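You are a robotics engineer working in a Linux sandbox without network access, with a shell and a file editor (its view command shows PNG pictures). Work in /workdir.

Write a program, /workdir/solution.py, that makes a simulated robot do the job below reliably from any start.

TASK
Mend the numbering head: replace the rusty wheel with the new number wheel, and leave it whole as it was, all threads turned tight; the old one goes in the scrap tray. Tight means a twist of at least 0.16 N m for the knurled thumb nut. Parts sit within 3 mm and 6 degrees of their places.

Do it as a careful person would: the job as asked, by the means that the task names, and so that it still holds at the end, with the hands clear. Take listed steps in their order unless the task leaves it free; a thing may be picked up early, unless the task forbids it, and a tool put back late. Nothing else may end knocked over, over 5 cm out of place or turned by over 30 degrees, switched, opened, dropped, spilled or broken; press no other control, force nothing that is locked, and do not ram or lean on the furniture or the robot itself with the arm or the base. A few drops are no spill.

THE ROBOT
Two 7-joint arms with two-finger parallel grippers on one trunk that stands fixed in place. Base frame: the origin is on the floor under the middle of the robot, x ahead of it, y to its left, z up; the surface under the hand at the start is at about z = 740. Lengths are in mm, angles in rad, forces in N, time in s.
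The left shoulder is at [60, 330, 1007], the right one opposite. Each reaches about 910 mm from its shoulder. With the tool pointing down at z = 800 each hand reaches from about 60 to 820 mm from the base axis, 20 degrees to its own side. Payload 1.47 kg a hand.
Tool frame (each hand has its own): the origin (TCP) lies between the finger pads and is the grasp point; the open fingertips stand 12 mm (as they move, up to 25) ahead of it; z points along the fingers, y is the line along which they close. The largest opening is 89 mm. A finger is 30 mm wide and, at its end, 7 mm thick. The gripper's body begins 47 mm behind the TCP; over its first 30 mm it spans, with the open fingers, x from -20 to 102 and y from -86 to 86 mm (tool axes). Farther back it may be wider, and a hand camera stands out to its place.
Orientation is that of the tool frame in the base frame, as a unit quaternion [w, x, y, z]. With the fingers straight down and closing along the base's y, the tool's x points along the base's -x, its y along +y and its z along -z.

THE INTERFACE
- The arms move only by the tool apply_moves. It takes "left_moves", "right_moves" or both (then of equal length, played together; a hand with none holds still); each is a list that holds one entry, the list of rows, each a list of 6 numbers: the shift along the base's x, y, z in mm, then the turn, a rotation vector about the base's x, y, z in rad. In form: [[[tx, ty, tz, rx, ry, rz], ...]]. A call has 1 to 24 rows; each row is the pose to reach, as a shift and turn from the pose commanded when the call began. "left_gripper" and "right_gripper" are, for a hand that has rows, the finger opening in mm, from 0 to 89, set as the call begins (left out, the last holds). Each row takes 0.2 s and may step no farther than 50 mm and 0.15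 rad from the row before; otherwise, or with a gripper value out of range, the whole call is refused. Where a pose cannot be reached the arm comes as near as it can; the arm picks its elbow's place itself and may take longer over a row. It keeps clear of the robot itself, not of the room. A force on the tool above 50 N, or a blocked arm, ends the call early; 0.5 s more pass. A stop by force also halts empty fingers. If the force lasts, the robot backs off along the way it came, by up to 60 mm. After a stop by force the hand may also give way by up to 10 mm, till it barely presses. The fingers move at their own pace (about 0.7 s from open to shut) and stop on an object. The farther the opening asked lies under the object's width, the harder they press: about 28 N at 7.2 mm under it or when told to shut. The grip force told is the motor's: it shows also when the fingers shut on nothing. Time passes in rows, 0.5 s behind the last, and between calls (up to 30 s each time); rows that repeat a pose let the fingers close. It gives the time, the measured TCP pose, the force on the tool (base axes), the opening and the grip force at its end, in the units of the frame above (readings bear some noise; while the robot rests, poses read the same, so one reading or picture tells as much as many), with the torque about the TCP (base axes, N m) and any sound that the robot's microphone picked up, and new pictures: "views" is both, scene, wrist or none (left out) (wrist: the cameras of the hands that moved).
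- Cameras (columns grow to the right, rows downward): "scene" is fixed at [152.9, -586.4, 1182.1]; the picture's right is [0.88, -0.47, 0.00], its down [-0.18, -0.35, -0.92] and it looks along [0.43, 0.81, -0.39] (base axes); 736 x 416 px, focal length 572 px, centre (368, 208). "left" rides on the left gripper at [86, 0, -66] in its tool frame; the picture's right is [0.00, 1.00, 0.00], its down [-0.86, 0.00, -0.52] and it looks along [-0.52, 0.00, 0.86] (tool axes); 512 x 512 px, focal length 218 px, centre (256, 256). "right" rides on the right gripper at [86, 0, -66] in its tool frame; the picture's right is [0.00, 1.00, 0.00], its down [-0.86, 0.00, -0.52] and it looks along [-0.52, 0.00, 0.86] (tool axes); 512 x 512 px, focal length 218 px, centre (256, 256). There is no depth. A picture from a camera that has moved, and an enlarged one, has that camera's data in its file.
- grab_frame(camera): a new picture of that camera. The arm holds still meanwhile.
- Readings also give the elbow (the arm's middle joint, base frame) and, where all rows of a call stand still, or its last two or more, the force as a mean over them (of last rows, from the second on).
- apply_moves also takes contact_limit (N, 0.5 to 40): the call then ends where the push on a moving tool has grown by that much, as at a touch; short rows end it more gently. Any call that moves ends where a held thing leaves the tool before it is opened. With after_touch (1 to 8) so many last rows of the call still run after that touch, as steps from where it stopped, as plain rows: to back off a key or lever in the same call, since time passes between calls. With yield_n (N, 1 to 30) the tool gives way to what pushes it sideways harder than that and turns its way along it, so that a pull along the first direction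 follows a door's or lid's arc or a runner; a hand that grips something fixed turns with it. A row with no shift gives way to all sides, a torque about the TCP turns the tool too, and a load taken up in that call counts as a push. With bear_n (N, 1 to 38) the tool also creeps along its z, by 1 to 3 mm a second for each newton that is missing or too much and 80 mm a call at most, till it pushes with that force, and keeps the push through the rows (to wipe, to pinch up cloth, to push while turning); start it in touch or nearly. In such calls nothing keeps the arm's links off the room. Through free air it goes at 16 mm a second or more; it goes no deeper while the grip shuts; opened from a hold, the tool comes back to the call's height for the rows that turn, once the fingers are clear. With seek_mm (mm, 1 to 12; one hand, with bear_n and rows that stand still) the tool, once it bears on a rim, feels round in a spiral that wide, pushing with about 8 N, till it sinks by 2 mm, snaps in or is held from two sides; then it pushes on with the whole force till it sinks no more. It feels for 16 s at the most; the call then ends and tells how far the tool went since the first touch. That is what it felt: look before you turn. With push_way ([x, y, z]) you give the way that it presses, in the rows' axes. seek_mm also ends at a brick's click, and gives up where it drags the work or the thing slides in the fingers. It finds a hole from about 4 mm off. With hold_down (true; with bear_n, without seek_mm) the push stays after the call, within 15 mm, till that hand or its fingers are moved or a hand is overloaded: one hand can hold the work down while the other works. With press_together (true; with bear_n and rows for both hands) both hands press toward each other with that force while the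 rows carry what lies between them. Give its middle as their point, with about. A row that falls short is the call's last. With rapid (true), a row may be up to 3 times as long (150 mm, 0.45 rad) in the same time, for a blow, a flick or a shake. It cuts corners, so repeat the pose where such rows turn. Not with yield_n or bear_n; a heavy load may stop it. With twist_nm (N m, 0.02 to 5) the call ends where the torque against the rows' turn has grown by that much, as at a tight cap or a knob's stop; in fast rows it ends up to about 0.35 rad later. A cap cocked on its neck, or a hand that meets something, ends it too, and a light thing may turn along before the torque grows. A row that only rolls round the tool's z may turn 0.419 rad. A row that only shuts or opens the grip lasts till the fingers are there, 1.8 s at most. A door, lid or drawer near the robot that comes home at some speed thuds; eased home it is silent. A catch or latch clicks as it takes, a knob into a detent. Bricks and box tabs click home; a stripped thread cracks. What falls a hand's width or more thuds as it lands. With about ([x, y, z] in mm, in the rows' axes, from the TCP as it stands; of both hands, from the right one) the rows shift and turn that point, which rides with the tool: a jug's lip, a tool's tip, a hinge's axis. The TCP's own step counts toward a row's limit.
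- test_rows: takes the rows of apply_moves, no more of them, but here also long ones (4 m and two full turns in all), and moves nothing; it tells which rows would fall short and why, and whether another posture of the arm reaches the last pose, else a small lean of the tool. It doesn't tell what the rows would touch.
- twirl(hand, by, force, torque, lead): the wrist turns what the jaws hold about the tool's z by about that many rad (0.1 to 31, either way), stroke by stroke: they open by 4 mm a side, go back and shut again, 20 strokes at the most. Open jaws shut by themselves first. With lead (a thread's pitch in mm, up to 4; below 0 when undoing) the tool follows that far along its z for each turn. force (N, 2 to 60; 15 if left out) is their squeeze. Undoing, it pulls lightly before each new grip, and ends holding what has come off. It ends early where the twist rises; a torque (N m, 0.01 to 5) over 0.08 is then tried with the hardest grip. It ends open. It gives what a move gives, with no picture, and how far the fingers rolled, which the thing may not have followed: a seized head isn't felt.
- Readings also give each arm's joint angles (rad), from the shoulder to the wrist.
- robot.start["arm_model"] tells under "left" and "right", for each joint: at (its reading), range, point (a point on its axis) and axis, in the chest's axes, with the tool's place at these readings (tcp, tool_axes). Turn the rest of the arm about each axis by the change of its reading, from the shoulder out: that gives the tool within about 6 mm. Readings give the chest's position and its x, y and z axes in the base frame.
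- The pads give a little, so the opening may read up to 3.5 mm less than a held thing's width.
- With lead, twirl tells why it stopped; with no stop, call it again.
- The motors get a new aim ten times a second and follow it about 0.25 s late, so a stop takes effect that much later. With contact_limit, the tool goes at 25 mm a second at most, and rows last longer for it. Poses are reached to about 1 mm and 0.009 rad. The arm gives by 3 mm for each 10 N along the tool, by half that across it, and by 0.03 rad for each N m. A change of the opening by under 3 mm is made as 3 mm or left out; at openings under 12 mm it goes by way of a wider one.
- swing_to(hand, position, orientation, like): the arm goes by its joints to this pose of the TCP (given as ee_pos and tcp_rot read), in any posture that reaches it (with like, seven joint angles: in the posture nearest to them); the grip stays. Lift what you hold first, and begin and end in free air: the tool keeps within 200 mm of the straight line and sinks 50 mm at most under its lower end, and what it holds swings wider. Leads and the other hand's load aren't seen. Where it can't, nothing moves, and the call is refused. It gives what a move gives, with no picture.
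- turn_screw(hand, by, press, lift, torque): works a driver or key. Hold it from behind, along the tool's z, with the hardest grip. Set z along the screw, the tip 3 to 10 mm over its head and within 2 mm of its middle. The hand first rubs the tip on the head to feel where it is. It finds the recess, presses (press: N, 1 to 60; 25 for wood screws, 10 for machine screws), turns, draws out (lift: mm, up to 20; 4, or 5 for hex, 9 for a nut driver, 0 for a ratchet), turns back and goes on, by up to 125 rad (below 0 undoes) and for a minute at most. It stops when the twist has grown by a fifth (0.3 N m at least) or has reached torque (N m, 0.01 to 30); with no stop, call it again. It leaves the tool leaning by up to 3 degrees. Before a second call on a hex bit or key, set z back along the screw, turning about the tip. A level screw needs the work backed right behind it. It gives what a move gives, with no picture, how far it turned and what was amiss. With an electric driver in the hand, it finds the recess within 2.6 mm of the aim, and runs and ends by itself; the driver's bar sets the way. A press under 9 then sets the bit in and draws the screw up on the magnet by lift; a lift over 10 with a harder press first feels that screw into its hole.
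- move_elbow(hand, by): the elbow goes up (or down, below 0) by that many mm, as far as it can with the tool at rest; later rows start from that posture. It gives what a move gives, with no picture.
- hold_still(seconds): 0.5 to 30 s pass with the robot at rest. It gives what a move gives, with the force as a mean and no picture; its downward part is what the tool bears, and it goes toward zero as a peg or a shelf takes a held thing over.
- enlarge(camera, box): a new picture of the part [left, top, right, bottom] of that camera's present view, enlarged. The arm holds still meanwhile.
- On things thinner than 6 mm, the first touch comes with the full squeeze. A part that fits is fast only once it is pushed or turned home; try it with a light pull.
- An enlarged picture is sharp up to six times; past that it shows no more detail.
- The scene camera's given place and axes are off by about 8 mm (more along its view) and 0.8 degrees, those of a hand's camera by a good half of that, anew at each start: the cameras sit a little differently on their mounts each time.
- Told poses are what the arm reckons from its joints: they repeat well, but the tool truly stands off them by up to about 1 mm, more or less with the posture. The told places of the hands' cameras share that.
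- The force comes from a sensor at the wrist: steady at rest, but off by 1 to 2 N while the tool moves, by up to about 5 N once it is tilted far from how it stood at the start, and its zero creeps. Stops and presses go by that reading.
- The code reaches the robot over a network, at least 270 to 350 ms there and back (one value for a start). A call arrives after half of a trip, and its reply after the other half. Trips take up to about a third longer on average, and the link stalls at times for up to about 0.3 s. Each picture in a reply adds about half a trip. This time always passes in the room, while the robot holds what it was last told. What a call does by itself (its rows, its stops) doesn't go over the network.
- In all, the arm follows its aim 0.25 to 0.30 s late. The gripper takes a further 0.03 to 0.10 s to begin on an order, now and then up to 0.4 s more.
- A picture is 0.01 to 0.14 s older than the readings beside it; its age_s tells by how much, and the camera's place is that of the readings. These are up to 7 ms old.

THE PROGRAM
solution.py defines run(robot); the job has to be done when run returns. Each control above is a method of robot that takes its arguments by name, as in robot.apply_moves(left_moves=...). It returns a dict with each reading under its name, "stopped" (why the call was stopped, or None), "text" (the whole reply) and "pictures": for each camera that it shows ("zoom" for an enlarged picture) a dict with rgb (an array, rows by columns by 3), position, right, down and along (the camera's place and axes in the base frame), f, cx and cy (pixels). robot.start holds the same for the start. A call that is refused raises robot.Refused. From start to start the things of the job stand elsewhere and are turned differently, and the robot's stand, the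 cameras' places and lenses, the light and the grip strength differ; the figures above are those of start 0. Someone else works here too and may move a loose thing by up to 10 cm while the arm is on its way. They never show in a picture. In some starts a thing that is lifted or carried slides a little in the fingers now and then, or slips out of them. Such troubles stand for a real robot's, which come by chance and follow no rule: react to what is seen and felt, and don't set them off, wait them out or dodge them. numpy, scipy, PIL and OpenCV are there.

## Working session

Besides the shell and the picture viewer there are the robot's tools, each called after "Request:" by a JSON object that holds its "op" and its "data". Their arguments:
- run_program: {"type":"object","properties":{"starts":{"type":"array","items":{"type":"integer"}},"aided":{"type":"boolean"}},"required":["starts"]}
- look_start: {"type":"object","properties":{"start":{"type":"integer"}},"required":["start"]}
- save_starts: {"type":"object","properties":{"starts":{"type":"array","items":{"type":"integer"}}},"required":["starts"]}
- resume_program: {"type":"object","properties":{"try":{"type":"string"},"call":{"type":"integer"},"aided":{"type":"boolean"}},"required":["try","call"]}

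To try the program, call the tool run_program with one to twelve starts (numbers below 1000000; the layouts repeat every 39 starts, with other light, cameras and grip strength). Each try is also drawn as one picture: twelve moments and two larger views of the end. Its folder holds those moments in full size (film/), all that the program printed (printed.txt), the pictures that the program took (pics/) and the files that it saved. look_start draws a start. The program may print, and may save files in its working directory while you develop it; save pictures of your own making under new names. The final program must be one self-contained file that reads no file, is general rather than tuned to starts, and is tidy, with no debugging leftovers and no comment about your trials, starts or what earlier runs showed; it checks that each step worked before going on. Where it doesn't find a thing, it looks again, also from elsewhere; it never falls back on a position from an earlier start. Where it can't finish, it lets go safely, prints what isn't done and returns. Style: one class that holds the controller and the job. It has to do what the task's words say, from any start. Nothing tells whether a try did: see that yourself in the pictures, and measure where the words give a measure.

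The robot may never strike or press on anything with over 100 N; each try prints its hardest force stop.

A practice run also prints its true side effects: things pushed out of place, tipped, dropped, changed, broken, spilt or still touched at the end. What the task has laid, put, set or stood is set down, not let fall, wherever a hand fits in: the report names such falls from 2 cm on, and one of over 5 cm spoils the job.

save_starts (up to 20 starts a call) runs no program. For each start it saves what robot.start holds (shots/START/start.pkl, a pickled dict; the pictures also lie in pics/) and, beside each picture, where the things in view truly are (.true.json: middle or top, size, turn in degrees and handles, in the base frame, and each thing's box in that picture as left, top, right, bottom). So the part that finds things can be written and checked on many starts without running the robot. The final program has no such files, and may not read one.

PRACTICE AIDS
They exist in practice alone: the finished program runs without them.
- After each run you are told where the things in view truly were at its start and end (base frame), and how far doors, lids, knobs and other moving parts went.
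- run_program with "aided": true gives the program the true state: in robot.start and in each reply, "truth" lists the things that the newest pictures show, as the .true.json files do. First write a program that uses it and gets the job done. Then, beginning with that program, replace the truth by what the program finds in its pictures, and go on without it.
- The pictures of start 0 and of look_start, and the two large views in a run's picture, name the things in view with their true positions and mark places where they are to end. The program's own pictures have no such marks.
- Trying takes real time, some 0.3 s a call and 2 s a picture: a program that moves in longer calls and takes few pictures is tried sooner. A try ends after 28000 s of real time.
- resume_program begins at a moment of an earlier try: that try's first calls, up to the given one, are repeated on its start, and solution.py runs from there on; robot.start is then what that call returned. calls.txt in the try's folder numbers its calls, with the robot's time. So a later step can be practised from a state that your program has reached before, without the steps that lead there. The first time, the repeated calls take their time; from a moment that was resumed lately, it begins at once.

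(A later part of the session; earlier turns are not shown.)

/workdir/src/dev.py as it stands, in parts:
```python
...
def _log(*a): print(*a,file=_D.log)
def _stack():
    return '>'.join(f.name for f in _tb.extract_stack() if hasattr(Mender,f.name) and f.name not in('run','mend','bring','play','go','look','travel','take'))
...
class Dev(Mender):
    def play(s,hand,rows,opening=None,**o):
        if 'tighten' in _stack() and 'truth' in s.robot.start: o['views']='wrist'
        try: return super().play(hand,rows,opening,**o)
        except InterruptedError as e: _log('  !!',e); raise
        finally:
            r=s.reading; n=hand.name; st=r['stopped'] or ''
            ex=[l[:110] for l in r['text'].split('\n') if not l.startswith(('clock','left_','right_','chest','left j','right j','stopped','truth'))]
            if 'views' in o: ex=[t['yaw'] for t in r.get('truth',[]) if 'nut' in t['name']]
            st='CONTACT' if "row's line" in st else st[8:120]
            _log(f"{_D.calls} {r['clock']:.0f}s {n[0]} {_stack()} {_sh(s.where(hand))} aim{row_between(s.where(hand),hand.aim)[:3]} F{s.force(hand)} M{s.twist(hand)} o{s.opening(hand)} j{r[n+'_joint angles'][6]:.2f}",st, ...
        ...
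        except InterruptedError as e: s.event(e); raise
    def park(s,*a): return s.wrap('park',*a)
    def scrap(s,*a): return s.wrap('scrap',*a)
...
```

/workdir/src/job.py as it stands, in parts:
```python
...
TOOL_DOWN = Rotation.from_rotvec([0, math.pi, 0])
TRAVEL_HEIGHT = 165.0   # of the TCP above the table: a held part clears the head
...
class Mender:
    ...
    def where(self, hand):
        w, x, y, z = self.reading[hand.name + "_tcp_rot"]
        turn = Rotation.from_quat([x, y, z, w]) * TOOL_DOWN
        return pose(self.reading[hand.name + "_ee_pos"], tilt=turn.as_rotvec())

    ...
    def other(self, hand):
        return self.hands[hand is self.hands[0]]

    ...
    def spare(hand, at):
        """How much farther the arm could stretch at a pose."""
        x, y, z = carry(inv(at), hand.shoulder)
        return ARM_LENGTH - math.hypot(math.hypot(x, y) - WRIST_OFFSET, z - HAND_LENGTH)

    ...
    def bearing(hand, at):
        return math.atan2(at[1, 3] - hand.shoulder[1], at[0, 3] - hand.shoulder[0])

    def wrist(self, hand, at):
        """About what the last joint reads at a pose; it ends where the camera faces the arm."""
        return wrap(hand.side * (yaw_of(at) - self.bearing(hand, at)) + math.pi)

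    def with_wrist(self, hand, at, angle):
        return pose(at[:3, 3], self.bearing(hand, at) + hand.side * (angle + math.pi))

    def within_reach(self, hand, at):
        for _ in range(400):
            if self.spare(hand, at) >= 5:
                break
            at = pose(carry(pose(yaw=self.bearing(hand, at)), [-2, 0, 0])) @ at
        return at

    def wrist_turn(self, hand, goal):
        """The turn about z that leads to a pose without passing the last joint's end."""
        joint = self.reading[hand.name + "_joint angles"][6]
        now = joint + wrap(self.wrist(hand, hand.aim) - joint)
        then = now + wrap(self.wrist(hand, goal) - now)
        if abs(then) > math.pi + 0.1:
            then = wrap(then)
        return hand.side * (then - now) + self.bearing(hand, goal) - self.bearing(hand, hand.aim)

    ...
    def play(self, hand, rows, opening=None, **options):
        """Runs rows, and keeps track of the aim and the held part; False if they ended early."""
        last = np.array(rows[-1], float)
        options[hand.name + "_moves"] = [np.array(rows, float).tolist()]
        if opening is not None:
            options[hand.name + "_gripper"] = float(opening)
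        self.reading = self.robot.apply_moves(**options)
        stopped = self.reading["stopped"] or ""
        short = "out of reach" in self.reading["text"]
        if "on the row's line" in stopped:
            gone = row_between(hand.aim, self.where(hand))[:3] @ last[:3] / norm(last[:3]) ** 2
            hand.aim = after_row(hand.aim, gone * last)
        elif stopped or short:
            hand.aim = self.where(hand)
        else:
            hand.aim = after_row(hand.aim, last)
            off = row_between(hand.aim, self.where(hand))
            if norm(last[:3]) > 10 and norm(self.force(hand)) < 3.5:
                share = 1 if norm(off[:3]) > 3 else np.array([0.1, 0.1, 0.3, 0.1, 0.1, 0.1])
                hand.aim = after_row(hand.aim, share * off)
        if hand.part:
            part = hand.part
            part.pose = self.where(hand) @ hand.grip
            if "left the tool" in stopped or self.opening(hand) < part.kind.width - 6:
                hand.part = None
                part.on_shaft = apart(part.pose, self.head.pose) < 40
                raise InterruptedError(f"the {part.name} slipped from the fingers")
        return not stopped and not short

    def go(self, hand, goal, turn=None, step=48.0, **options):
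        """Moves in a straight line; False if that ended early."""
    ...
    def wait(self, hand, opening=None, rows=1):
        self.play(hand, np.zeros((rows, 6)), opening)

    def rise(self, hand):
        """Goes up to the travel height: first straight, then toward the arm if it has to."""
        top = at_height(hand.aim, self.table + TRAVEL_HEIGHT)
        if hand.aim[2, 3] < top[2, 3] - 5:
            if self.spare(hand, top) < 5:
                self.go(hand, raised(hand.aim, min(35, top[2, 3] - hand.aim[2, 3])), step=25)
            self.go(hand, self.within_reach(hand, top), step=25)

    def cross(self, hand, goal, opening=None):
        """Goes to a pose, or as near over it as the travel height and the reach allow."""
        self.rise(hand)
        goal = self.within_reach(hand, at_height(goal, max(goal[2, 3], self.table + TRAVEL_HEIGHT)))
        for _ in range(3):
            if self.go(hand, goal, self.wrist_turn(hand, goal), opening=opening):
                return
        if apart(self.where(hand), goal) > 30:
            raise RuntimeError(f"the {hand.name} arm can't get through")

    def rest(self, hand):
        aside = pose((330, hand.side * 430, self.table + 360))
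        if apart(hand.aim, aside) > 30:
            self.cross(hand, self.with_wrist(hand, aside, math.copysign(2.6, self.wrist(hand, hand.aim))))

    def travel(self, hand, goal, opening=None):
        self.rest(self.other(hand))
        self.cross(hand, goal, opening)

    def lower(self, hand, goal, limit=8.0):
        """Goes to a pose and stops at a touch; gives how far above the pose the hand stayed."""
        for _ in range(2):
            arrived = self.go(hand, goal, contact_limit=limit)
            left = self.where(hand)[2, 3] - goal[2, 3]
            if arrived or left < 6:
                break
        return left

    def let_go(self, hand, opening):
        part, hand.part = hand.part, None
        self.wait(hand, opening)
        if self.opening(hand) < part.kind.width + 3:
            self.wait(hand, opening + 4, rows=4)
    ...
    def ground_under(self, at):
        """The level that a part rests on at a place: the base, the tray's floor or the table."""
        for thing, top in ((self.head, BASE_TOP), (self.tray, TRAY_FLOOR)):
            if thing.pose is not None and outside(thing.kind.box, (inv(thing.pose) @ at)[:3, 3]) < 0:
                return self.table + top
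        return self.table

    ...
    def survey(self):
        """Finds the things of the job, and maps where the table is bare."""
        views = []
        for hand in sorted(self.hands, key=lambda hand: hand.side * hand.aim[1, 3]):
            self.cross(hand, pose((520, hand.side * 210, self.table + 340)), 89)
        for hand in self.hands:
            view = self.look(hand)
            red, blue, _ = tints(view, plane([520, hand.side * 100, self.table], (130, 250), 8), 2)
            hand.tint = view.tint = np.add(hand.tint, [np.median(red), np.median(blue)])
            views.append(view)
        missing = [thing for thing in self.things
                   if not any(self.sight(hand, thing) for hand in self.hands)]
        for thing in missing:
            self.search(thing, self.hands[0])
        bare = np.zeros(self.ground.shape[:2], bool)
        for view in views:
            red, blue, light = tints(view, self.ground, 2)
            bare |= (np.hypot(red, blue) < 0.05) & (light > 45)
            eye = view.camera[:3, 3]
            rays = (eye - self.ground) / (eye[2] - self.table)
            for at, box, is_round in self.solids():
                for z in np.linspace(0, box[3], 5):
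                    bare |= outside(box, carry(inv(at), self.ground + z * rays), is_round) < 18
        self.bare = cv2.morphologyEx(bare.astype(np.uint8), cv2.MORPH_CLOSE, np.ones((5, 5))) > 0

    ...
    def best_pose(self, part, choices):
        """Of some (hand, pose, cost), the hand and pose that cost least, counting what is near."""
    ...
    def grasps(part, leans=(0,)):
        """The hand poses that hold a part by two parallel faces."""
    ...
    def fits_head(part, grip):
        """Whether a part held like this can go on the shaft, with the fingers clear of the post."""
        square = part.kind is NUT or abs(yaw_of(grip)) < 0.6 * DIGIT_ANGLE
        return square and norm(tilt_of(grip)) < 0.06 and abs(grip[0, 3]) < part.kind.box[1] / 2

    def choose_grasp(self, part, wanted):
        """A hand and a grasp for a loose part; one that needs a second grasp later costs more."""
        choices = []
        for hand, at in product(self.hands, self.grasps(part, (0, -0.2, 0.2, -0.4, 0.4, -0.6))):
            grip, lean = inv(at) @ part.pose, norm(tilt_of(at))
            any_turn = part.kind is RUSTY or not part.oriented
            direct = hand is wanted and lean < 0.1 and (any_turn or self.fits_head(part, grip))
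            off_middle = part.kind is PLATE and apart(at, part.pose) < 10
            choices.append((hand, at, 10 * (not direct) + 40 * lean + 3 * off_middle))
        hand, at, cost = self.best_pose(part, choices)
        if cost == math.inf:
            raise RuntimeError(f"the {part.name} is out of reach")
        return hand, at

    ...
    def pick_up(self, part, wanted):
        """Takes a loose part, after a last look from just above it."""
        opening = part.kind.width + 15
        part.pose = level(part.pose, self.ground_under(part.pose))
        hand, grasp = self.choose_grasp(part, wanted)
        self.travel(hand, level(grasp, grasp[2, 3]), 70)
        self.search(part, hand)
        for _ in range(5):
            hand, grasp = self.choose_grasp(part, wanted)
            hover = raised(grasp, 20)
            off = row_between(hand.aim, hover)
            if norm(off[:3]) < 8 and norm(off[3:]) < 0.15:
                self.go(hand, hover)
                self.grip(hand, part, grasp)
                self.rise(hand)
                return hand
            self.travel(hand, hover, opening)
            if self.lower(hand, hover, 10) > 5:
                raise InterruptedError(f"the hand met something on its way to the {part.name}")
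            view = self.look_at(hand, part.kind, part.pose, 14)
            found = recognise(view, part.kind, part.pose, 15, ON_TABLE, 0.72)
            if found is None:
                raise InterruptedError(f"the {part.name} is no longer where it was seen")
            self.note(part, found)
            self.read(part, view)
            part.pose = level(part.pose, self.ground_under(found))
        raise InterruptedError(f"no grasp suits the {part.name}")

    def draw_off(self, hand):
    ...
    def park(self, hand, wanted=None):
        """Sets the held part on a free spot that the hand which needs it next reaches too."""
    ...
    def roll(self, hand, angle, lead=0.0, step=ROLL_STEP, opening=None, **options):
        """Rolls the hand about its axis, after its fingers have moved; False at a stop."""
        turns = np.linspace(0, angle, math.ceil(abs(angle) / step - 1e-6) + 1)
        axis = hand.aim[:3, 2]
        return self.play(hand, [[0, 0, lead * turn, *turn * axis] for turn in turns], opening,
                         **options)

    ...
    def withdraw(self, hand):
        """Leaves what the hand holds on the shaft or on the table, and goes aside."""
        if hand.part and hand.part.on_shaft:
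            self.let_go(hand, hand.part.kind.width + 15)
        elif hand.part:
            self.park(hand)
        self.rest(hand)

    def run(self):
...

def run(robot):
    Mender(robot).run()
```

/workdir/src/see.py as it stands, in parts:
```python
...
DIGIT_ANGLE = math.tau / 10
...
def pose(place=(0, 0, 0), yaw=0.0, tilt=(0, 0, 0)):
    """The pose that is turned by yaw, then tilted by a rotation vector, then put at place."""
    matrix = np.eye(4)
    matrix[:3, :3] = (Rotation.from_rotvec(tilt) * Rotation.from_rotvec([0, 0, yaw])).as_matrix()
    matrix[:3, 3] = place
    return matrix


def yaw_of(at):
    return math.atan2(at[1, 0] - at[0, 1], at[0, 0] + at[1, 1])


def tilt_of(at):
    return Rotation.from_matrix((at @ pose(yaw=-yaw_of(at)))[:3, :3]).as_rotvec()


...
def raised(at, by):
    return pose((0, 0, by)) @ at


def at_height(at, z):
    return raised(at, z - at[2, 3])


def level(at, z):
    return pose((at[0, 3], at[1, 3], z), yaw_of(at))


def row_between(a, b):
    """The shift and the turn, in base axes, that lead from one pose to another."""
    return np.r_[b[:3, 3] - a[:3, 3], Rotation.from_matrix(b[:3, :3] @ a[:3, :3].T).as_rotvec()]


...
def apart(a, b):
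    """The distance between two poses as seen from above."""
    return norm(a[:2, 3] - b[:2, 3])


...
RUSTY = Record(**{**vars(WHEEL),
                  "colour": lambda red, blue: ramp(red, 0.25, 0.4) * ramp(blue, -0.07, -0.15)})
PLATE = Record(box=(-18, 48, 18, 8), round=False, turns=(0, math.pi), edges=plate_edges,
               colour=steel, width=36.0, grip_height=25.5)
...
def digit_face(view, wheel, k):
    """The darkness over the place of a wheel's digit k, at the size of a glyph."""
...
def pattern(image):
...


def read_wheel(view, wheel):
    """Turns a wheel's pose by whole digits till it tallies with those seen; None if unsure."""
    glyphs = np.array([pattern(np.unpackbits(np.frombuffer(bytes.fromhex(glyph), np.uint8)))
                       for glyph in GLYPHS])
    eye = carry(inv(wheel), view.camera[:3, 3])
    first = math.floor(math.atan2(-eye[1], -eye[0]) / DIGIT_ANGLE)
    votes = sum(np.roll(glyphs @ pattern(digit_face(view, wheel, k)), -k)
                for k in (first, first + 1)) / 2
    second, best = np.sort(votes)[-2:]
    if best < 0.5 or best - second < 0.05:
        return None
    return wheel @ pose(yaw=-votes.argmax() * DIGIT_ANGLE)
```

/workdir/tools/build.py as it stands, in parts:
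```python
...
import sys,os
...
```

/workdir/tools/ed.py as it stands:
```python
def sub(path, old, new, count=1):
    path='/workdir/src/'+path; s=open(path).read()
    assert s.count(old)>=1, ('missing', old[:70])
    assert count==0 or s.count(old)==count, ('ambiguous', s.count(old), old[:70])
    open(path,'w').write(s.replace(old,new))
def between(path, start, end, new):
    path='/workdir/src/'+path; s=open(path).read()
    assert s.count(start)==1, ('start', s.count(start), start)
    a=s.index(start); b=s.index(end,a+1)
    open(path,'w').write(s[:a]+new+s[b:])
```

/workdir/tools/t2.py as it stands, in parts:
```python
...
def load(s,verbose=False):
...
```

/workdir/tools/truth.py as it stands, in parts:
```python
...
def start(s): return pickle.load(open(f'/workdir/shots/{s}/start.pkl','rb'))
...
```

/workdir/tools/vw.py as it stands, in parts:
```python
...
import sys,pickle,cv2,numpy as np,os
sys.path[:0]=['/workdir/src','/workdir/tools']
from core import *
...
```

```bash
cd /workdir && cat > /tmp/e2.py <<'E'
import sys; sys.path.insert(0,'/workdir/tools')
from ed import *
between('see.py','    first = math.floor(math.atan2','        return None\n    return wheel @','''    facing = math.atan2(-eye[1], -eye[0]) / DIGIT_ANGLE
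    places = math.floor(facing) + np.arange(-1, 3)
    votes = np.average([np.roll(glyphs @ pattern(digit_face(view, wheel, k)), -k) for k in places],
                       axis=0, weights=np.cos((places - facing) * DIGIT_ANGLE) ** 2)
    second, best = np.sort(votes)[-2:]
    if best < 0.55 or best - second < 0.06:
''')
between('job.py','    def rise(self, hand):','    def lower(self','''    def rise(self, hand):
        """Goes up to the travel height: first straight, then toward the arm if it has to."""
        top = at_height(hand.aim, self.table + TRAVEL_HEIGHT)
        for _ in range(3):
            climb = top[2, 3] - hand.aim[2, 3]
            if climb < 5:
                return
            if self.spare(hand, top) < 5:
                self.go(hand, raised(hand.aim, min(35, climb)), step=25)
            self.go(hand, self.within_reach(hand, top), step=25)

    def cross(self, hand, goal, opening=None):
        """Goes to a pose, or as near over it as the travel height and the reach allow."""
        self.rise(hand)
        goal = self.within_reach(hand, at_height(goal, max(goal[2, 3], self.table + TRAVEL_HEIGHT)))
        for _ in range(3):
            if self.go(hand, goal, self.wrist_turn(hand, goal), opening=opening):
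                return
        if apart(self.where(hand), goal) > 30:
            raise InterruptedError(f"the {hand.name} arm can't get through")

    def swing(self, hand, goal):
        """Goes to a pose high over the table, into the plain posture with the elbow up."""
        x, y, z, w = (Rotation.from_matrix(goal[:3, :3]) * TOOL_DOWN).as_quat().tolist()
        joints = [-hand.side * self.bearing(hand, goal), 0, 0, 1.7, 0, 1.4, self.wrist(hand, goal)]
        try:
            self.reading = self.robot.swing_to(hand=hand.name, position=goal[:3, 3].tolist(),
                                               orientation=[w, x, y, z], like=joints)
            hand.aim = self.where(hand)
        except self.robot.Refused:
            self.cross(hand, goal)

    def is_twisted(self, hand):
        return abs(self.reading[hand.name + "_joint angles"][2]) > 1.1

    def rest(self, hand):
        """Takes a hand out of the way, and lets a twisted arm unwind there."""
        aside = self.with_wrist(hand, pose((440, hand.side * 460, self.table + 340)),
                                math.copysign(2.5, self.wrist(hand, hand.aim)))
        if norm(row_between(hand.aim, aside)[:3]) > 30:
            self.cross(hand, aside)
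        if self.is_twisted(hand) and not hand.part:
            self.swing(hand, aside)

    def travel(self, hand, goal, opening=None):
        self.rest(self.other(hand))
        if self.is_twisted(hand) and not hand.part and apart(hand.aim, goal) > 60:
            self.rest(hand)
        self.cross(hand, goal, opening)

''')
sub('job.py','''            self.cross(hand, pose((520, hand.side * 210, self.table + 340)), 89)
''','''            self.swing(hand, pose((520, hand.side * 210, self.table + 340)))
''')
sub('job.py','''                part.on_shaft = apart(part.pose, self.head.pose) < 40
''','''                part.on_shaft = apart(part.pose, self.head.pose) < 40
                self.wait(hand, part.kind.width + 15)
''')
between('job.py','    def choose_grasp(','        hand, at, cost = self.best_pose(part, choices)','''    def choose_grasp(self, part, wanted, shunned=()):
        """A hand and a grasp for a loose part; one that needs a second grasp later costs more."""
        choices = []
        for hand, at in product(self.hands, self.grasps(part, (0, -0.2, 0.2, -0.4, 0.4, -0.6))):
            grip, lean = inv(at) @ part.pose, norm(tilt_of(at))
            any_turn = part.kind is RUSTY or not part.oriented
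            direct = hand is wanted and lean < 0.1 and (any_turn or self.fits_head(part, grip))
            off_middle = part.kind is PLATE and apart(at, part.pose) < 10
            again = sum(abs(yaw_of(inv(before) @ at)) < 1 for before in shunned)
            choices.append((hand, at, 10 * (not direct) + 40 * lean + 3 * off_middle + 6 * again))
''')
sub('job.py','''        for _ in range(5):
            hand, grasp = self.choose_grasp(part, wanted)
''','''        unread = []
        for _ in range(6):
            hand, grasp = self.choose_grasp(part, wanted, unread)
''')
sub('job.py','''            part.pose = level(part.pose, self.ground_under(found))
''','''            part.pose = level(part.pose, self.ground_under(found))
            unread = [] if part.oriented else unread + [hover]
''')
sub('job.py','''        """Takes a loose part, after a last look from just above it."""''','''        """Takes a loose part after a last look from just above it, which also reads its digits."""''')
between('job.py','        for hand in self.hands:\n            try:\n                self.withdraw','\n\ndef run(robot)','''        for hand in self.hands * 2:
            try:
                self.withdraw(hand)
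            except troubles as trouble:
                print(f"While the {hand.name} hand was being cleared: {trouble}.")
''')
sub('dev.py',"""j{r[n+'_joint angles'][6]:.2f}\"""","""j{r[n+'_joint angles'][2]:.1f},{r[n+'_joint angles'][6]:.2f}\"""")
sub('dev.py',"    def park(s,*a)","    def swing(s,h,g): super().swing(h,g); _log('== SWING',h.name,s.reading['clock'],s.reading[h.name+'_joint angles'],s.reading['stopped'])\n    def park(s,*a)")
sub('dev.py',"        if 'tighten' in _stack() and 'truth' in s.robot.start: o['views']='wrist'\n","")
E
python3 /tmp/e2.py && python3 tools/build.py dev && python3 -c "import solution" && python3 - <<'E'
import pickle,numpy as np
P=np.array([[*pickle.load(open(f'shots/{k}/start.pkl','rb'))[h+'_ee_pos']] for k in range(39) for h in('left','right')]).reshape(39,2,3)
print(P.min(0),P.max(0),(P[:,0,1]-P[:,1,1]).min())
E
```

```text
[[ 362.1  -26.3  999. ]
 [ 363.1 -437.9 1002.1]] [[ 539.4  458.4 1106.7]
 [ 493.6   49.3 1106.8]] 279.3
```

Request:
{"op": "run_program", "data": {"starts": [4,10,30,32,1,2,5,8,9,12,34,28], "aided": true}}

```text
start 4: the program ran to its end; ended at 556 s after 286 calls; force stops 0; side effects: none; picture: runs/015_start4/film.png
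truly, at the start (base frame, mm): numbering head stand middle [647.0, 1.0, 796.0], turned -122.0 degrees; number wheel middle [640.0, 5.0, 778.0], turned -122.0 degrees; number wheel middle [640.0, 5.0, 790.0], turned -122.0 degrees; number wheel middle [640.0, 5.0, 802.0], turned -122.0 degrees; new number wheel middle [663.0, -140.0, 746.0], turned -168.0 degrees; number wheel middle [640.0, 5.0, 826.0], turned -122.0 degrees; end plate middle [653.0, -3.0, 836.0], turned -122.0 degrees; knurled thumb nut middle [640.0, 5.0, 849.0], turned -122.0 degrees; rusty wheel middle [640.0, 5.0, 814.0], turned -122.0 degrees; scrap top [628.0, 210.0, 744.0], turned -93.0 degrees; scrap tray middle [628.0, 210.0, 751.0], turned -93.0 degrees
truly, at the end (base frame, mm): numbering head stand middle [647.0, 1.0, 796.0], turned -122.0 degrees; number wheel middle [640.0, 5.0, 778.0], turned -122.0 degrees; number wheel middle [640.0, 5.0, 790.0], turned -122.0 degrees; number wheel middle [640.0, 5.0, 802.0], turned -122.0 degrees; new number wheel middle [640.0, 5.0, 814.0], turned -122.0 degrees; number wheel middle [640.0, 6.0, 826.0], turned -122.0 degrees; end plate middle [653.0, -3.0, 836.0], turned -122.0 degrees; knurled thumb nut middle [640.0, 5.0, 849.0], turned -39.0 degrees; rusty wheel middle [632.0, 211.0, 750.0], turned -119.0 degrees; scrap top [628.0, 210.0, 744.0], turned -93.0 degrees
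The head is mended and its nut is tight; the rusty wheel is in the scrap tray.
403s the thumb nut is no longer where it was

start 10: the program ran to its end; ended at 565 s after 295 calls; force stops 0; side effects: none; picture: runs/015_start10/film.png
truly, at the start (base frame, mm): numbering head stand middle [604.0, -83.0, 796.0], turned -70.0 degrees; number wheel middle [597.0, -85.0, 778.0], turned -70.0 degrees; number wheel middle [597.0, -85.0, 790.0], turned -70.0 degrees; number wheel middle [597.0, -85.0, 802.0], turned -70.0 degrees; new number wheel middle [664.0, -209.0, 746.0], turned 61.0 degrees; number wheel middle [597.0, -85.0, 826.0], turned -70.0 degrees; end plate middle [611.0, -80.0, 836.0], turned -70.0 degrees; knurled thumb nut middle [597.0, -85.0, 849.0], turned -70.0 degrees; rusty wheel middle [597.0, -85.0, 814.0], turned -70.0 degrees; scrap top [626.0, 183.0, 744.0], turned -87.0 degrees; scrap tray middle [626.0, 183.0, 751.0], turned -87.0 degrees
truly, at the end (base frame, mm): numbering head stand middle [604.0, -83.0, 796.0], turned -70.0 degrees; number wheel middle [596.0, -85.0, 778.0], turned -70.0 degrees; number wheel middle [596.0, -85.0, 790.0], turned -70.0 degrees; number wheel middle [596.0, -85.0, 802.0], turned -70.0 degrees; new number wheel middle [597.0, -86.0, 814.0], turned -71.0 degrees; number wheel middle [596.0, -86.0, 826.0], turned -71.0 degrees; end plate middle [611.0, -80.0, 836.0], turned -71.0 degrees; knurled thumb nut middle [597.0, -85.0, 849.0], turned -79.0 degrees; rusty wheel middle [624.0, 186.0, 750.0], turned 47.0 degrees
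The head is mended and its nut is tight; the rusty wheel is in the scrap tray.
404s the thumb nut slipped from the fingers

start 30: the program ran to its end; ended at 554 s after 313 calls; force stops 0; side effects: none; picture: runs/015_start30/film.png
truly, at the start (base frame, mm): numbering head stand middle [607.0, 266.0, 796.0], turned -54.0 degrees; number wheel middle [600.0, 261.0, 778.0], turned -54.0 degrees; number wheel middle [600.0, 261.0, 790.0], turned -54.0 degrees; number wheel middle [600.0, 261.0, 802.0], turned -54.0 degrees; new number wheel middle [618.0, 36.0, 746.0], turned -21.0 degrees; number wheel middle [600.0, 261.0, 826.0], turned -54.0 degrees; end plate middle [612.0, 270.0, 836.0], turned -54.0 degrees; knurled thumb nut middle [600.0, 261.0, 849.0], turned -54.0 degrees; rusty wheel middle [600.0, 261.0, 814.0], turned -54.0 degrees; scrap top [569.0, 567.0, 744.0], turned -86.0 degrees; scrap tray middle [569.0, 567.0, 751.0], turned -86.0 degrees; numbering head leaflet middle [855.0, 360.0, 873.0], turned -69.0 degrees
truly, at the end (base frame, mm): 
Stopped: the thumb nut is no longer where it was seen. Not done: put the head together and tighten the nut.
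275s the new wheel slipped from the fingers; 419s the thumb nut slipped from the fingers; 429s the thumb nut is no longer where it was; 441s the thumb nut is no longer where it was; 453s the thumb nut

start 32: the program ran to its end; ended at 557 s after 277 calls; force stops 0; side effects: none; picture: runs/015_start32/film.png
truly, at the start (base frame, mm): numbering head stand middle [681.0, 170.0, 796.0], turned -51.0 degrees; number wheel middle [675.0, 165.0, 778.0], turned -51.0 degrees; number wheel middle [675.0, 165.0, 790.0], turned -51.0 degrees; number wheel middle [675.0, 165.0, 802.0], turned -51.0 degrees; new number wheel middle [752.0, -90.0, 746.0], turned -54.0 degrees; number wheel middle [675.0, 165.0, 826.0], turned -51.0 degrees; end plate middle [687.0, 175.0, 836.0], turned -51.0 degrees; knurled thumb nut middle [675.0, 165.0, 849.0], turned -51.0 degrees; rusty wheel middle [675.0, 165.0, 814.0], turned -51.0 degrees; scrap top [584.0, 405.0, 744.0], turned -76.0 degrees; scrap tray middle [584.0, 405.0, 751.0], turned -76.0 degrees
truly, at the end (base frame, mm): numbering head stand middle [681.0, 170.0, 796.0], turned -51.0 degrees; number wheel middle [675.0, 165.0, 778.0], turned -51.0 degrees; number wheel middle [675.0, 165.0, 790.0], turned -51.0 degrees; number wheel middle [675.0, 165.0, 802.0], turned -51.0 degrees; new number wheel middle [675.0, 165.0, 814.0], turned -51.0 degrees; number wheel middle [675.0, 165.0, 826.0], turned -51.0 degrees; end plate middle [686.0, 174.0, 836.0], turned -51.0 degrees; knurled thumb nut middle [675.0, 165.0, 849.0], turned -72.0 degrees; rusty wheel middle [587.0, 408.0, 750.0], turned -63.0 degrees; scrap top [584.0, 405.0, 744.0], turned -76.0 degrees; scrap tray middle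 [584.0, 405.0, 751.0], turned -76.0 degrees
The head is mended and its nut is tight; the rusty wheel is in the scrap tray.

start 1: the program ran to its end; ended at 565 s after 283 calls; force stops 0; side effects: none; picture: runs/015_start1/film.png
truly, at the start (base frame, mm): numbering head stand middle [594.0, -23.0, 796.0], turned -75.0 degrees; number wheel middle [587.0, -25.0, 778.0], turned -75.0 degrees; number wheel middle [587.0, -25.0, 790.0], turned -75.0 degrees; number wheel middle [587.0, -25.0, 802.0], turned -75.0 degrees; new number wheel middle [546.0, -281.0, 746.0], turned -21.0 degrees; number wheel middle [587.0, -25.0, 826.0], turned -75.0 degrees; end plate middle [601.0, -21.0, 836.0], turned -75.0 degrees; knurled thumb nut middle [587.0, -25.0, 849.0], turned -75.0 degrees; rusty wheel middle [587.0, -25.0, 814.0], turned -75.0 degrees; scrap top [737.0, 205.0, 744.0], turned -102.0 degrees; scrap tray middle [737.0, 205.0, 751.0], turned -102.0 degrees
truly, at the end (base frame, mm): numbering head stand middle [594.0, -23.0, 796.0], turned -75.0 degrees; number wheel middle [587.0, -25.0, 778.0], turned -75.0 degrees; number wheel middle [587.0, -25.0, 790.0], turned -75.0 degrees; number wheel middle [587.0, -25.0, 802.0], turned -75.0 degrees; new number wheel middle [587.0, -26.0, 814.0], turned -75.0 degrees; number wheel middle [587.0, -25.0, 826.0], turned -75.0 degrees; end plate middle [601.0, -22.0, 836.0], turned -75.0 degrees; knurled thumb nut middle [587.0, -25.0, 849.0], turned -92.0 degrees; rusty wheel middle [741.0, 207.0, 750.0], turned -88.0 degrees; scrap top [737.0, 205.0, 744.0], turned -102.0 degrees
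The head is mended and its nut is tight; the rusty wheel is in the scrap tray.

start 2: the program ran to its end; ended at 536 s after 276 calls; force stops 0; side effects: none; picture: runs/015_start2/film.png
truly, at the start (base frame, mm): numbering head stand middle [650.0, -163.0, 796.0], turned -132.0 degrees; number wheel middle [644.0, -158.0, 778.0], turned -132.0 degrees; number wheel middle [644.0, -158.0, 790.0], turned -132.0 degrees; number wheel middle [644.0, -158.0, 802.0], turned -132.0 degrees; new number wheel middle [642.0, -334.0, 746.0], turned 40.0 degrees; number wheel middle [644.0, -158.0, 826.0], turned -132.0 degrees; end plate middle [655.0, -168.0, 836.0], turned -132.0 degrees; knurled thumb nut middle [644.0, -158.0, 849.0], turned -132.0 degrees; rusty wheel middle [644.0, -158.0, 814.0], turned -132.0 degrees; scrap top [627.0, 41.0, 744.0], turned -80.0 degrees; scrap tray middle [627.0, 41.0, 751.0], turned -80.0 degrees
truly, at the end (base frame, mm): numbering head stand middle [650.0, -163.0, 796.0], turned -132.0 degrees; number wheel middle [644.0, -157.0, 778.0], turned -132.0 degrees; number wheel middle [644.0, -157.0, 790.0], turned -132.0 degrees; number wheel middle [644.0, -157.0, 802.0], turned -132.0 degrees; new number wheel middle [644.0, -157.0, 814.0], turned -132.0 degrees; number wheel middle [644.0, -157.0, 826.0], turned -131.0 degrees; end plate middle [656.0, -167.0, 836.0], turned -132.0 degrees; knurled thumb nut middle [644.0, -158.0, 849.0], turned 7.0 degrees; rusty wheel middle [628.0, 38.0, 750.0], turned -92.0 degrees; scrap top [627.0, 41.0, 744.0], turned -80.0 degrees
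The head is mended and its nut is tight; the rusty wheel is in the scrap tray.
256s the new wheel is no longer where it was

start 5: the program ran to its end; ended at 614 s after 319 calls; force stops 0; side effects: none; picture: runs/015_start5/film.png
truly, at the start (base frame, mm): numbering head stand middle [641.0, -214.0, 796.0], turned -90.0 degrees; number wheel middle [633.0, -214.0, 778.0], turned -90.0 degrees; number wheel middle [633.0, -214.0, 790.0], turned -90.0 degrees; number wheel middle [633.0, -214.0, 802.0], turned -90.0 degrees; new number wheel middle [575.0, 86.0, 746.0], turned -134.0 degrees; number wheel middle [633.0, -214.0, 826.0], turned -90.0 degrees; end plate middle [648.0, -214.0, 836.0], turned -90.0 degrees; knurled thumb nut middle [633.0, -214.0, 849.0], turned -90.0 degrees; rusty wheel middle [633.0, -214.0, 814.0], turned -90.0 degrees; scrap top [668.0, 238.0, 744.0], turned -99.0 degrees; scrap tray middle [668.0, 238.0, 751.0], turned -99.0 degrees
truly, at the end (base frame, mm): numbering head stand middle [641.0, -214.0, 796.0], turned -90.0 degrees; number wheel middle [633.0, -214.0, 778.0], turned -90.0 degrees; number wheel middle [633.0, -214.0, 790.0], turned -90.0 degrees; number wheel middle [633.0, -214.0, 802.0], turned -91.0 degrees; new number wheel middle [633.0, -213.0, 814.0], turned -90.0 degrees; number wheel middle [633.0, -214.0, 826.0], turned -90.0 degrees; end plate middle [648.0, -214.0, 836.0], turned -90.0 degrees; knurled thumb nut middle [633.0, -214.0, 849.0], turned -16.0 degrees; rusty wheel middle [667.0, 240.0, 750.0], turned -112.0 degrees; scrap top [668.0, 238.0, 744.0], turned -99.0 degrees
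The head is mended and its nut is tight; the rusty wheel is in the scrap tray.
193s the number wheel slipped from the finge; 282s the rusty wheel slipped from the finger; 426s the end plate slipped from the fingers

start 8: the program ran to its end; ended at 550 s after 297 calls; force stops 0; side effects: none; picture: runs/015_start8/film.png
truly, at the start (base frame, mm): numbering head stand middle [682.0, -52.0, 796.0], turned -108.0 degrees; number wheel middle [674.0, -50.0, 778.0], turned -108.0 degrees; number wheel middle [674.0, -50.0, 790.0], turned -108.0 degrees; number wheel middle [674.0, -50.0, 802.0], turned -108.0 degrees; new number wheel middle [552.0, -229.0, 746.0], turned -18.0 degrees; number wheel middle [674.0, -50.0, 826.0], turned -108.0 degrees; end plate middle [689.0, -54.0, 836.0], turned -108.0 degrees; knurled thumb nut middle [674.0, -50.0, 849.0], turned -108.0 degrees; rusty wheel middle [674.0, -50.0, 814.0], turned -108.0 degrees; scrap top [615.0, 108.0, 744.0], turned -82.0 degrees; scrap tray middle [615.0, 108.0, 751.0], turned -82.0 degrees
truly, at the end (base frame, mm): 
Stopped: the thumb nut is no longer where it was seen. Not done: put the head together and tighten the nut.
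410s the thumb nut slipped from the fingers; 421s the thumb nut is no longer where it was; 434s the thumb nut is no longer where it was; 446s the thumb nut is no longer where it was; 458s the thumb nu

start 9: the program ran to its end; ended at 574 s after 283 calls; force stops 0; side effects: none; picture: runs/015_start9/film.png
truly, at the start (base frame, mm): numbering head stand middle [563.0, -16.0, 796.0], turned -68.0 degrees; number wheel middle [556.0, -19.0, 778.0], turned -68.0 degrees; number wheel middle [556.0, -19.0, 790.0], turned -68.0 degrees; number wheel middle [556.0, -19.0, 802.0], turned -68.0 degrees; new number wheel middle [589.0, -269.0, 746.0], turned 57.0 degrees; number wheel middle [556.0, -19.0, 826.0], turned -68.0 degrees; end plate middle [570.0, -13.0, 836.0], turned -68.0 degrees; knurled thumb nut middle [556.0, -19.0, 849.0], turned -68.0 degrees; rusty wheel middle [556.0, -19.0, 814.0], turned -68.0 degrees; scrap top [665.0, 154.0, 744.0], turned -98.0 degrees; scrap tray middle [665.0, 154.0, 751.0], turned -98.0 degrees; numbering head leaflet middle [775.0, -190.0, 873.0], turned -92.0 degrees
truly, at the end (base frame, mm): numbering head stand middle [563.0, -16.0, 796.0], turned -68.0 degrees; number wheel middle [556.0, -19.0, 778.0], turned -68.0 degrees; number wheel middle [556.0, -19.0, 790.0], turned -68.0 degrees; number wheel middle [556.0, -19.0, 802.0], turned -68.0 degrees; new number wheel middle [556.0, -19.0, 814.0], turned -69.0 degrees; number wheel middle [556.0, -19.0, 826.0], turned -68.0 degrees; end plate middle [570.0, -14.0, 836.0], turned -68.0 degrees; knurled thumb nut middle [556.0, -19.0, 849.0], turned 145.0 degrees; rusty wheel middle [668.0, 155.0, 750.0], turned -88.0 degrees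; scrap top [665.0, 154.0, 744.0], turned -98.0 degrees
The head is mended and its nut is tight; the rusty wheel is in the scrap tray.
406s the thumb nut is no longer where it was

start 12: the program ran to its end; ended at 628 s after 321 calls; force stops 0; side effects: none; picture: runs/015_start12/film.png
truly, at the start (base frame, mm): numbering head stand middle [548.0, -62.0, 796.0], turned -163.0 degrees; number wheel middle [546.0, -54.0, 778.0], turned -163.0 degrees; number wheel middle [546.0, -54.0, 790.0], turned -163.0 degrees; number wheel middle [546.0, -54.0, 802.0], turned -163.0 degrees; new number wheel middle [633.0, -316.0, 746.0], turned 26.0 degrees; number wheel middle [546.0, -54.0, 826.0], turned -163.0 degrees; end plate middle [551.0, -68.0, 836.0], turned -163.0 degrees; knurled thumb nut middle [546.0, -54.0, 849.0], turned -163.0 degrees; rusty wheel middle [546.0, -54.0, 814.0], turned -163.0 degrees; scrap top [705.0, 140.0, 744.0], turned -100.0 degrees; scrap tray middle [705.0, 140.0, 751.0], turned -100.0 degrees; numbering head leaflet middle [856.0, -297.0, 873.0], turned -109.0 degrees
truly, at the end (base frame, mm): numbering head stand middle [548.0, -62.0, 796.0], turned -163.0 degrees; number wheel middle [546.0, -54.0, 778.0], turned -163.0 degrees; number wheel middle [546.0, -54.0, 790.0], turned -163.0 degrees; number wheel middle [546.0, -54.0, 802.0], turned -163.0 degrees; new number wheel middle [546.0, -54.0, 814.0], turned -162.0 degrees; number wheel middle [546.0, -54.0, 826.0], turned -163.0 degrees; end plate middle [551.0, -68.0, 836.0], turned 17.0 degrees; knurled thumb nut middle [546.0, -54.0, 849.0], turned 9.0 degrees; rusty wheel middle [703.0, 138.0, 750.0], turned -124.0 degrees; scrap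 top [705.0, 140.0, 744.0], turned -100.0 degrees
The head is mended and its nut is tight; the rusty wheel is in the scrap tray.
166s the end plate slipped from the fingers; 193s the end plate slipped from the fingers

start 34: the program ran to its end; ended at 571 s after 285 calls; force stops 0; side effects: none; picture: runs/015_start34/film.png
truly, at the start (base frame, mm): numbering head stand middle [607.0, 1.0, 796.0], turned -121.0 degrees; number wheel middle [600.0, 5.0, 778.0], turned -121.0 degrees; number wheel middle [600.0, 5.0, 790.0], turned -121.0 degrees; number wheel middle [600.0, 5.0, 802.0], turned -121.0 degrees; new number wheel middle [600.0, -199.0, 746.0], turned 74.0 degrees; number wheel middle [600.0, 5.0, 826.0], turned -121.0 degrees; end plate middle [613.0, -3.0, 836.0], turned -121.0 degrees; knurled thumb nut middle [600.0, 5.0, 849.0], turned -121.0 degrees; rusty wheel middle [600.0, 5.0, 814.0], turned -121.0 degrees; scrap top [658.0, 166.0, 744.0], turned -95.0 degrees; scrap tray middle [658.0, 166.0, 751.0], turned -95.0 degrees; numbering head leaflet middle [835.0, -245.0, 873.0], turned -98.0 degrees
truly, at the end (base frame, mm): numbering head stand middle [607.0, 1.0, 796.0], turned -121.0 degrees; number wheel middle [600.0, 5.0, 778.0], turned -120.0 degrees; number wheel middle [600.0, 5.0, 790.0], turned -120.0 degrees; number wheel middle [600.0, 5.0, 802.0], turned -120.0 degrees; new number wheel middle [600.0, 5.0, 814.0], turned -121.0 degrees; number wheel middle [600.0, 5.0, 826.0], turned -120.0 degrees; end plate middle [614.0, -2.0, 836.0], turned -121.0 degrees; knurled thumb nut middle [600.0, 5.0, 849.0], turned 2.0 degrees; rusty wheel middle [659.0, 168.0, 750.0], turned -35.0 degrees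; scrap top [658.0, 166.0, 744.0], turned -95.0 degrees
The head is mended and its nut is tight; the rusty wheel is in the scrap tray.
284s the new wheel is no longer where it was

start 28: the program ran to its end; ended at 616 s after 306 calls; force stops 0; side effects: none; picture: runs/015_start28/film.png
truly, at the start (base frame, mm): numbering head stand middle [705.0, -51.0, 796.0], turned -117.0 degrees; number wheel middle [698.0, -48.0, 778.0], turned -117.0 degrees; number wheel middle [698.0, -48.0, 790.0], turned -117.0 degrees; number wheel middle [698.0, -48.0, 802.0], turned -117.0 degrees; new number wheel middle [650.0, -243.0, 746.0], turned -69.0 degrees; number wheel middle [698.0, -48.0, 826.0], turned -117.0 degrees; end plate middle [711.0, -55.0, 836.0], turned -117.0 degrees; knurled thumb nut middle [698.0, -48.0, 849.0], turned -117.0 degrees; rusty wheel middle [698.0, -48.0, 814.0], turned -117.0 degrees; scrap top [707.0, 127.0, 744.0], turned -99.0 degrees; scrap tray middle [707.0, 127.0, 751.0], turned -99.0 degrees
truly, at the end (base frame, mm): numbering head stand middle [705.0, -51.0, 796.0], turned -117.0 degrees; number wheel middle [698.0, -48.0, 778.0], turned -117.0 degrees; number wheel middle [698.0, -48.0, 790.0], turned -117.0 degrees; number wheel middle [698.0, -48.0, 802.0], turned -117.0 degrees; new number wheel middle [698.0, -47.0, 814.0], turned -117.0 degrees; number wheel middle [698.0, -47.0, 826.0], turned -117.0 degrees; end plate middle [711.0, -55.0, 836.0], turned -117.0 degrees; knurled thumb nut middle [698.0, -48.0, 849.0], turned -7.0 degrees; rusty wheel middle [710.0, 129.0, 750.0], turned -124.0 degrees; scrap top [707.0, 127.0, 744.0], turned -99.0 degrees
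The head is mended and its nut is tight; the rusty wheel is in the scrap tray.
354s the number wheel is no longer where it
```

```bash
cd /workdir && cat tools/keep.sh && tools/keep.sh 015; ls data/r
```

```text
#!/bin/bash
# keep.sh 009 : copy logs and views of a try
for d in /workdir/runs/$1_start*; do s=${d##*start}; mkdir -p /workdir/data/r/$1_$s; cp $d/log.txt $d/views.pkl /workdir/data/r/$1_$s/ 2>/dev/null; done
009_11
009_28
009_3
012_0
012_10
012_16
012_17
012_19
012_20
012_23
012_30
012_32
012_37
012_4
012_7
015_1
015_10
015_12
015_2
015_28
015_30
015_32
015_34
015_4
015_5
015_8
015_9
```

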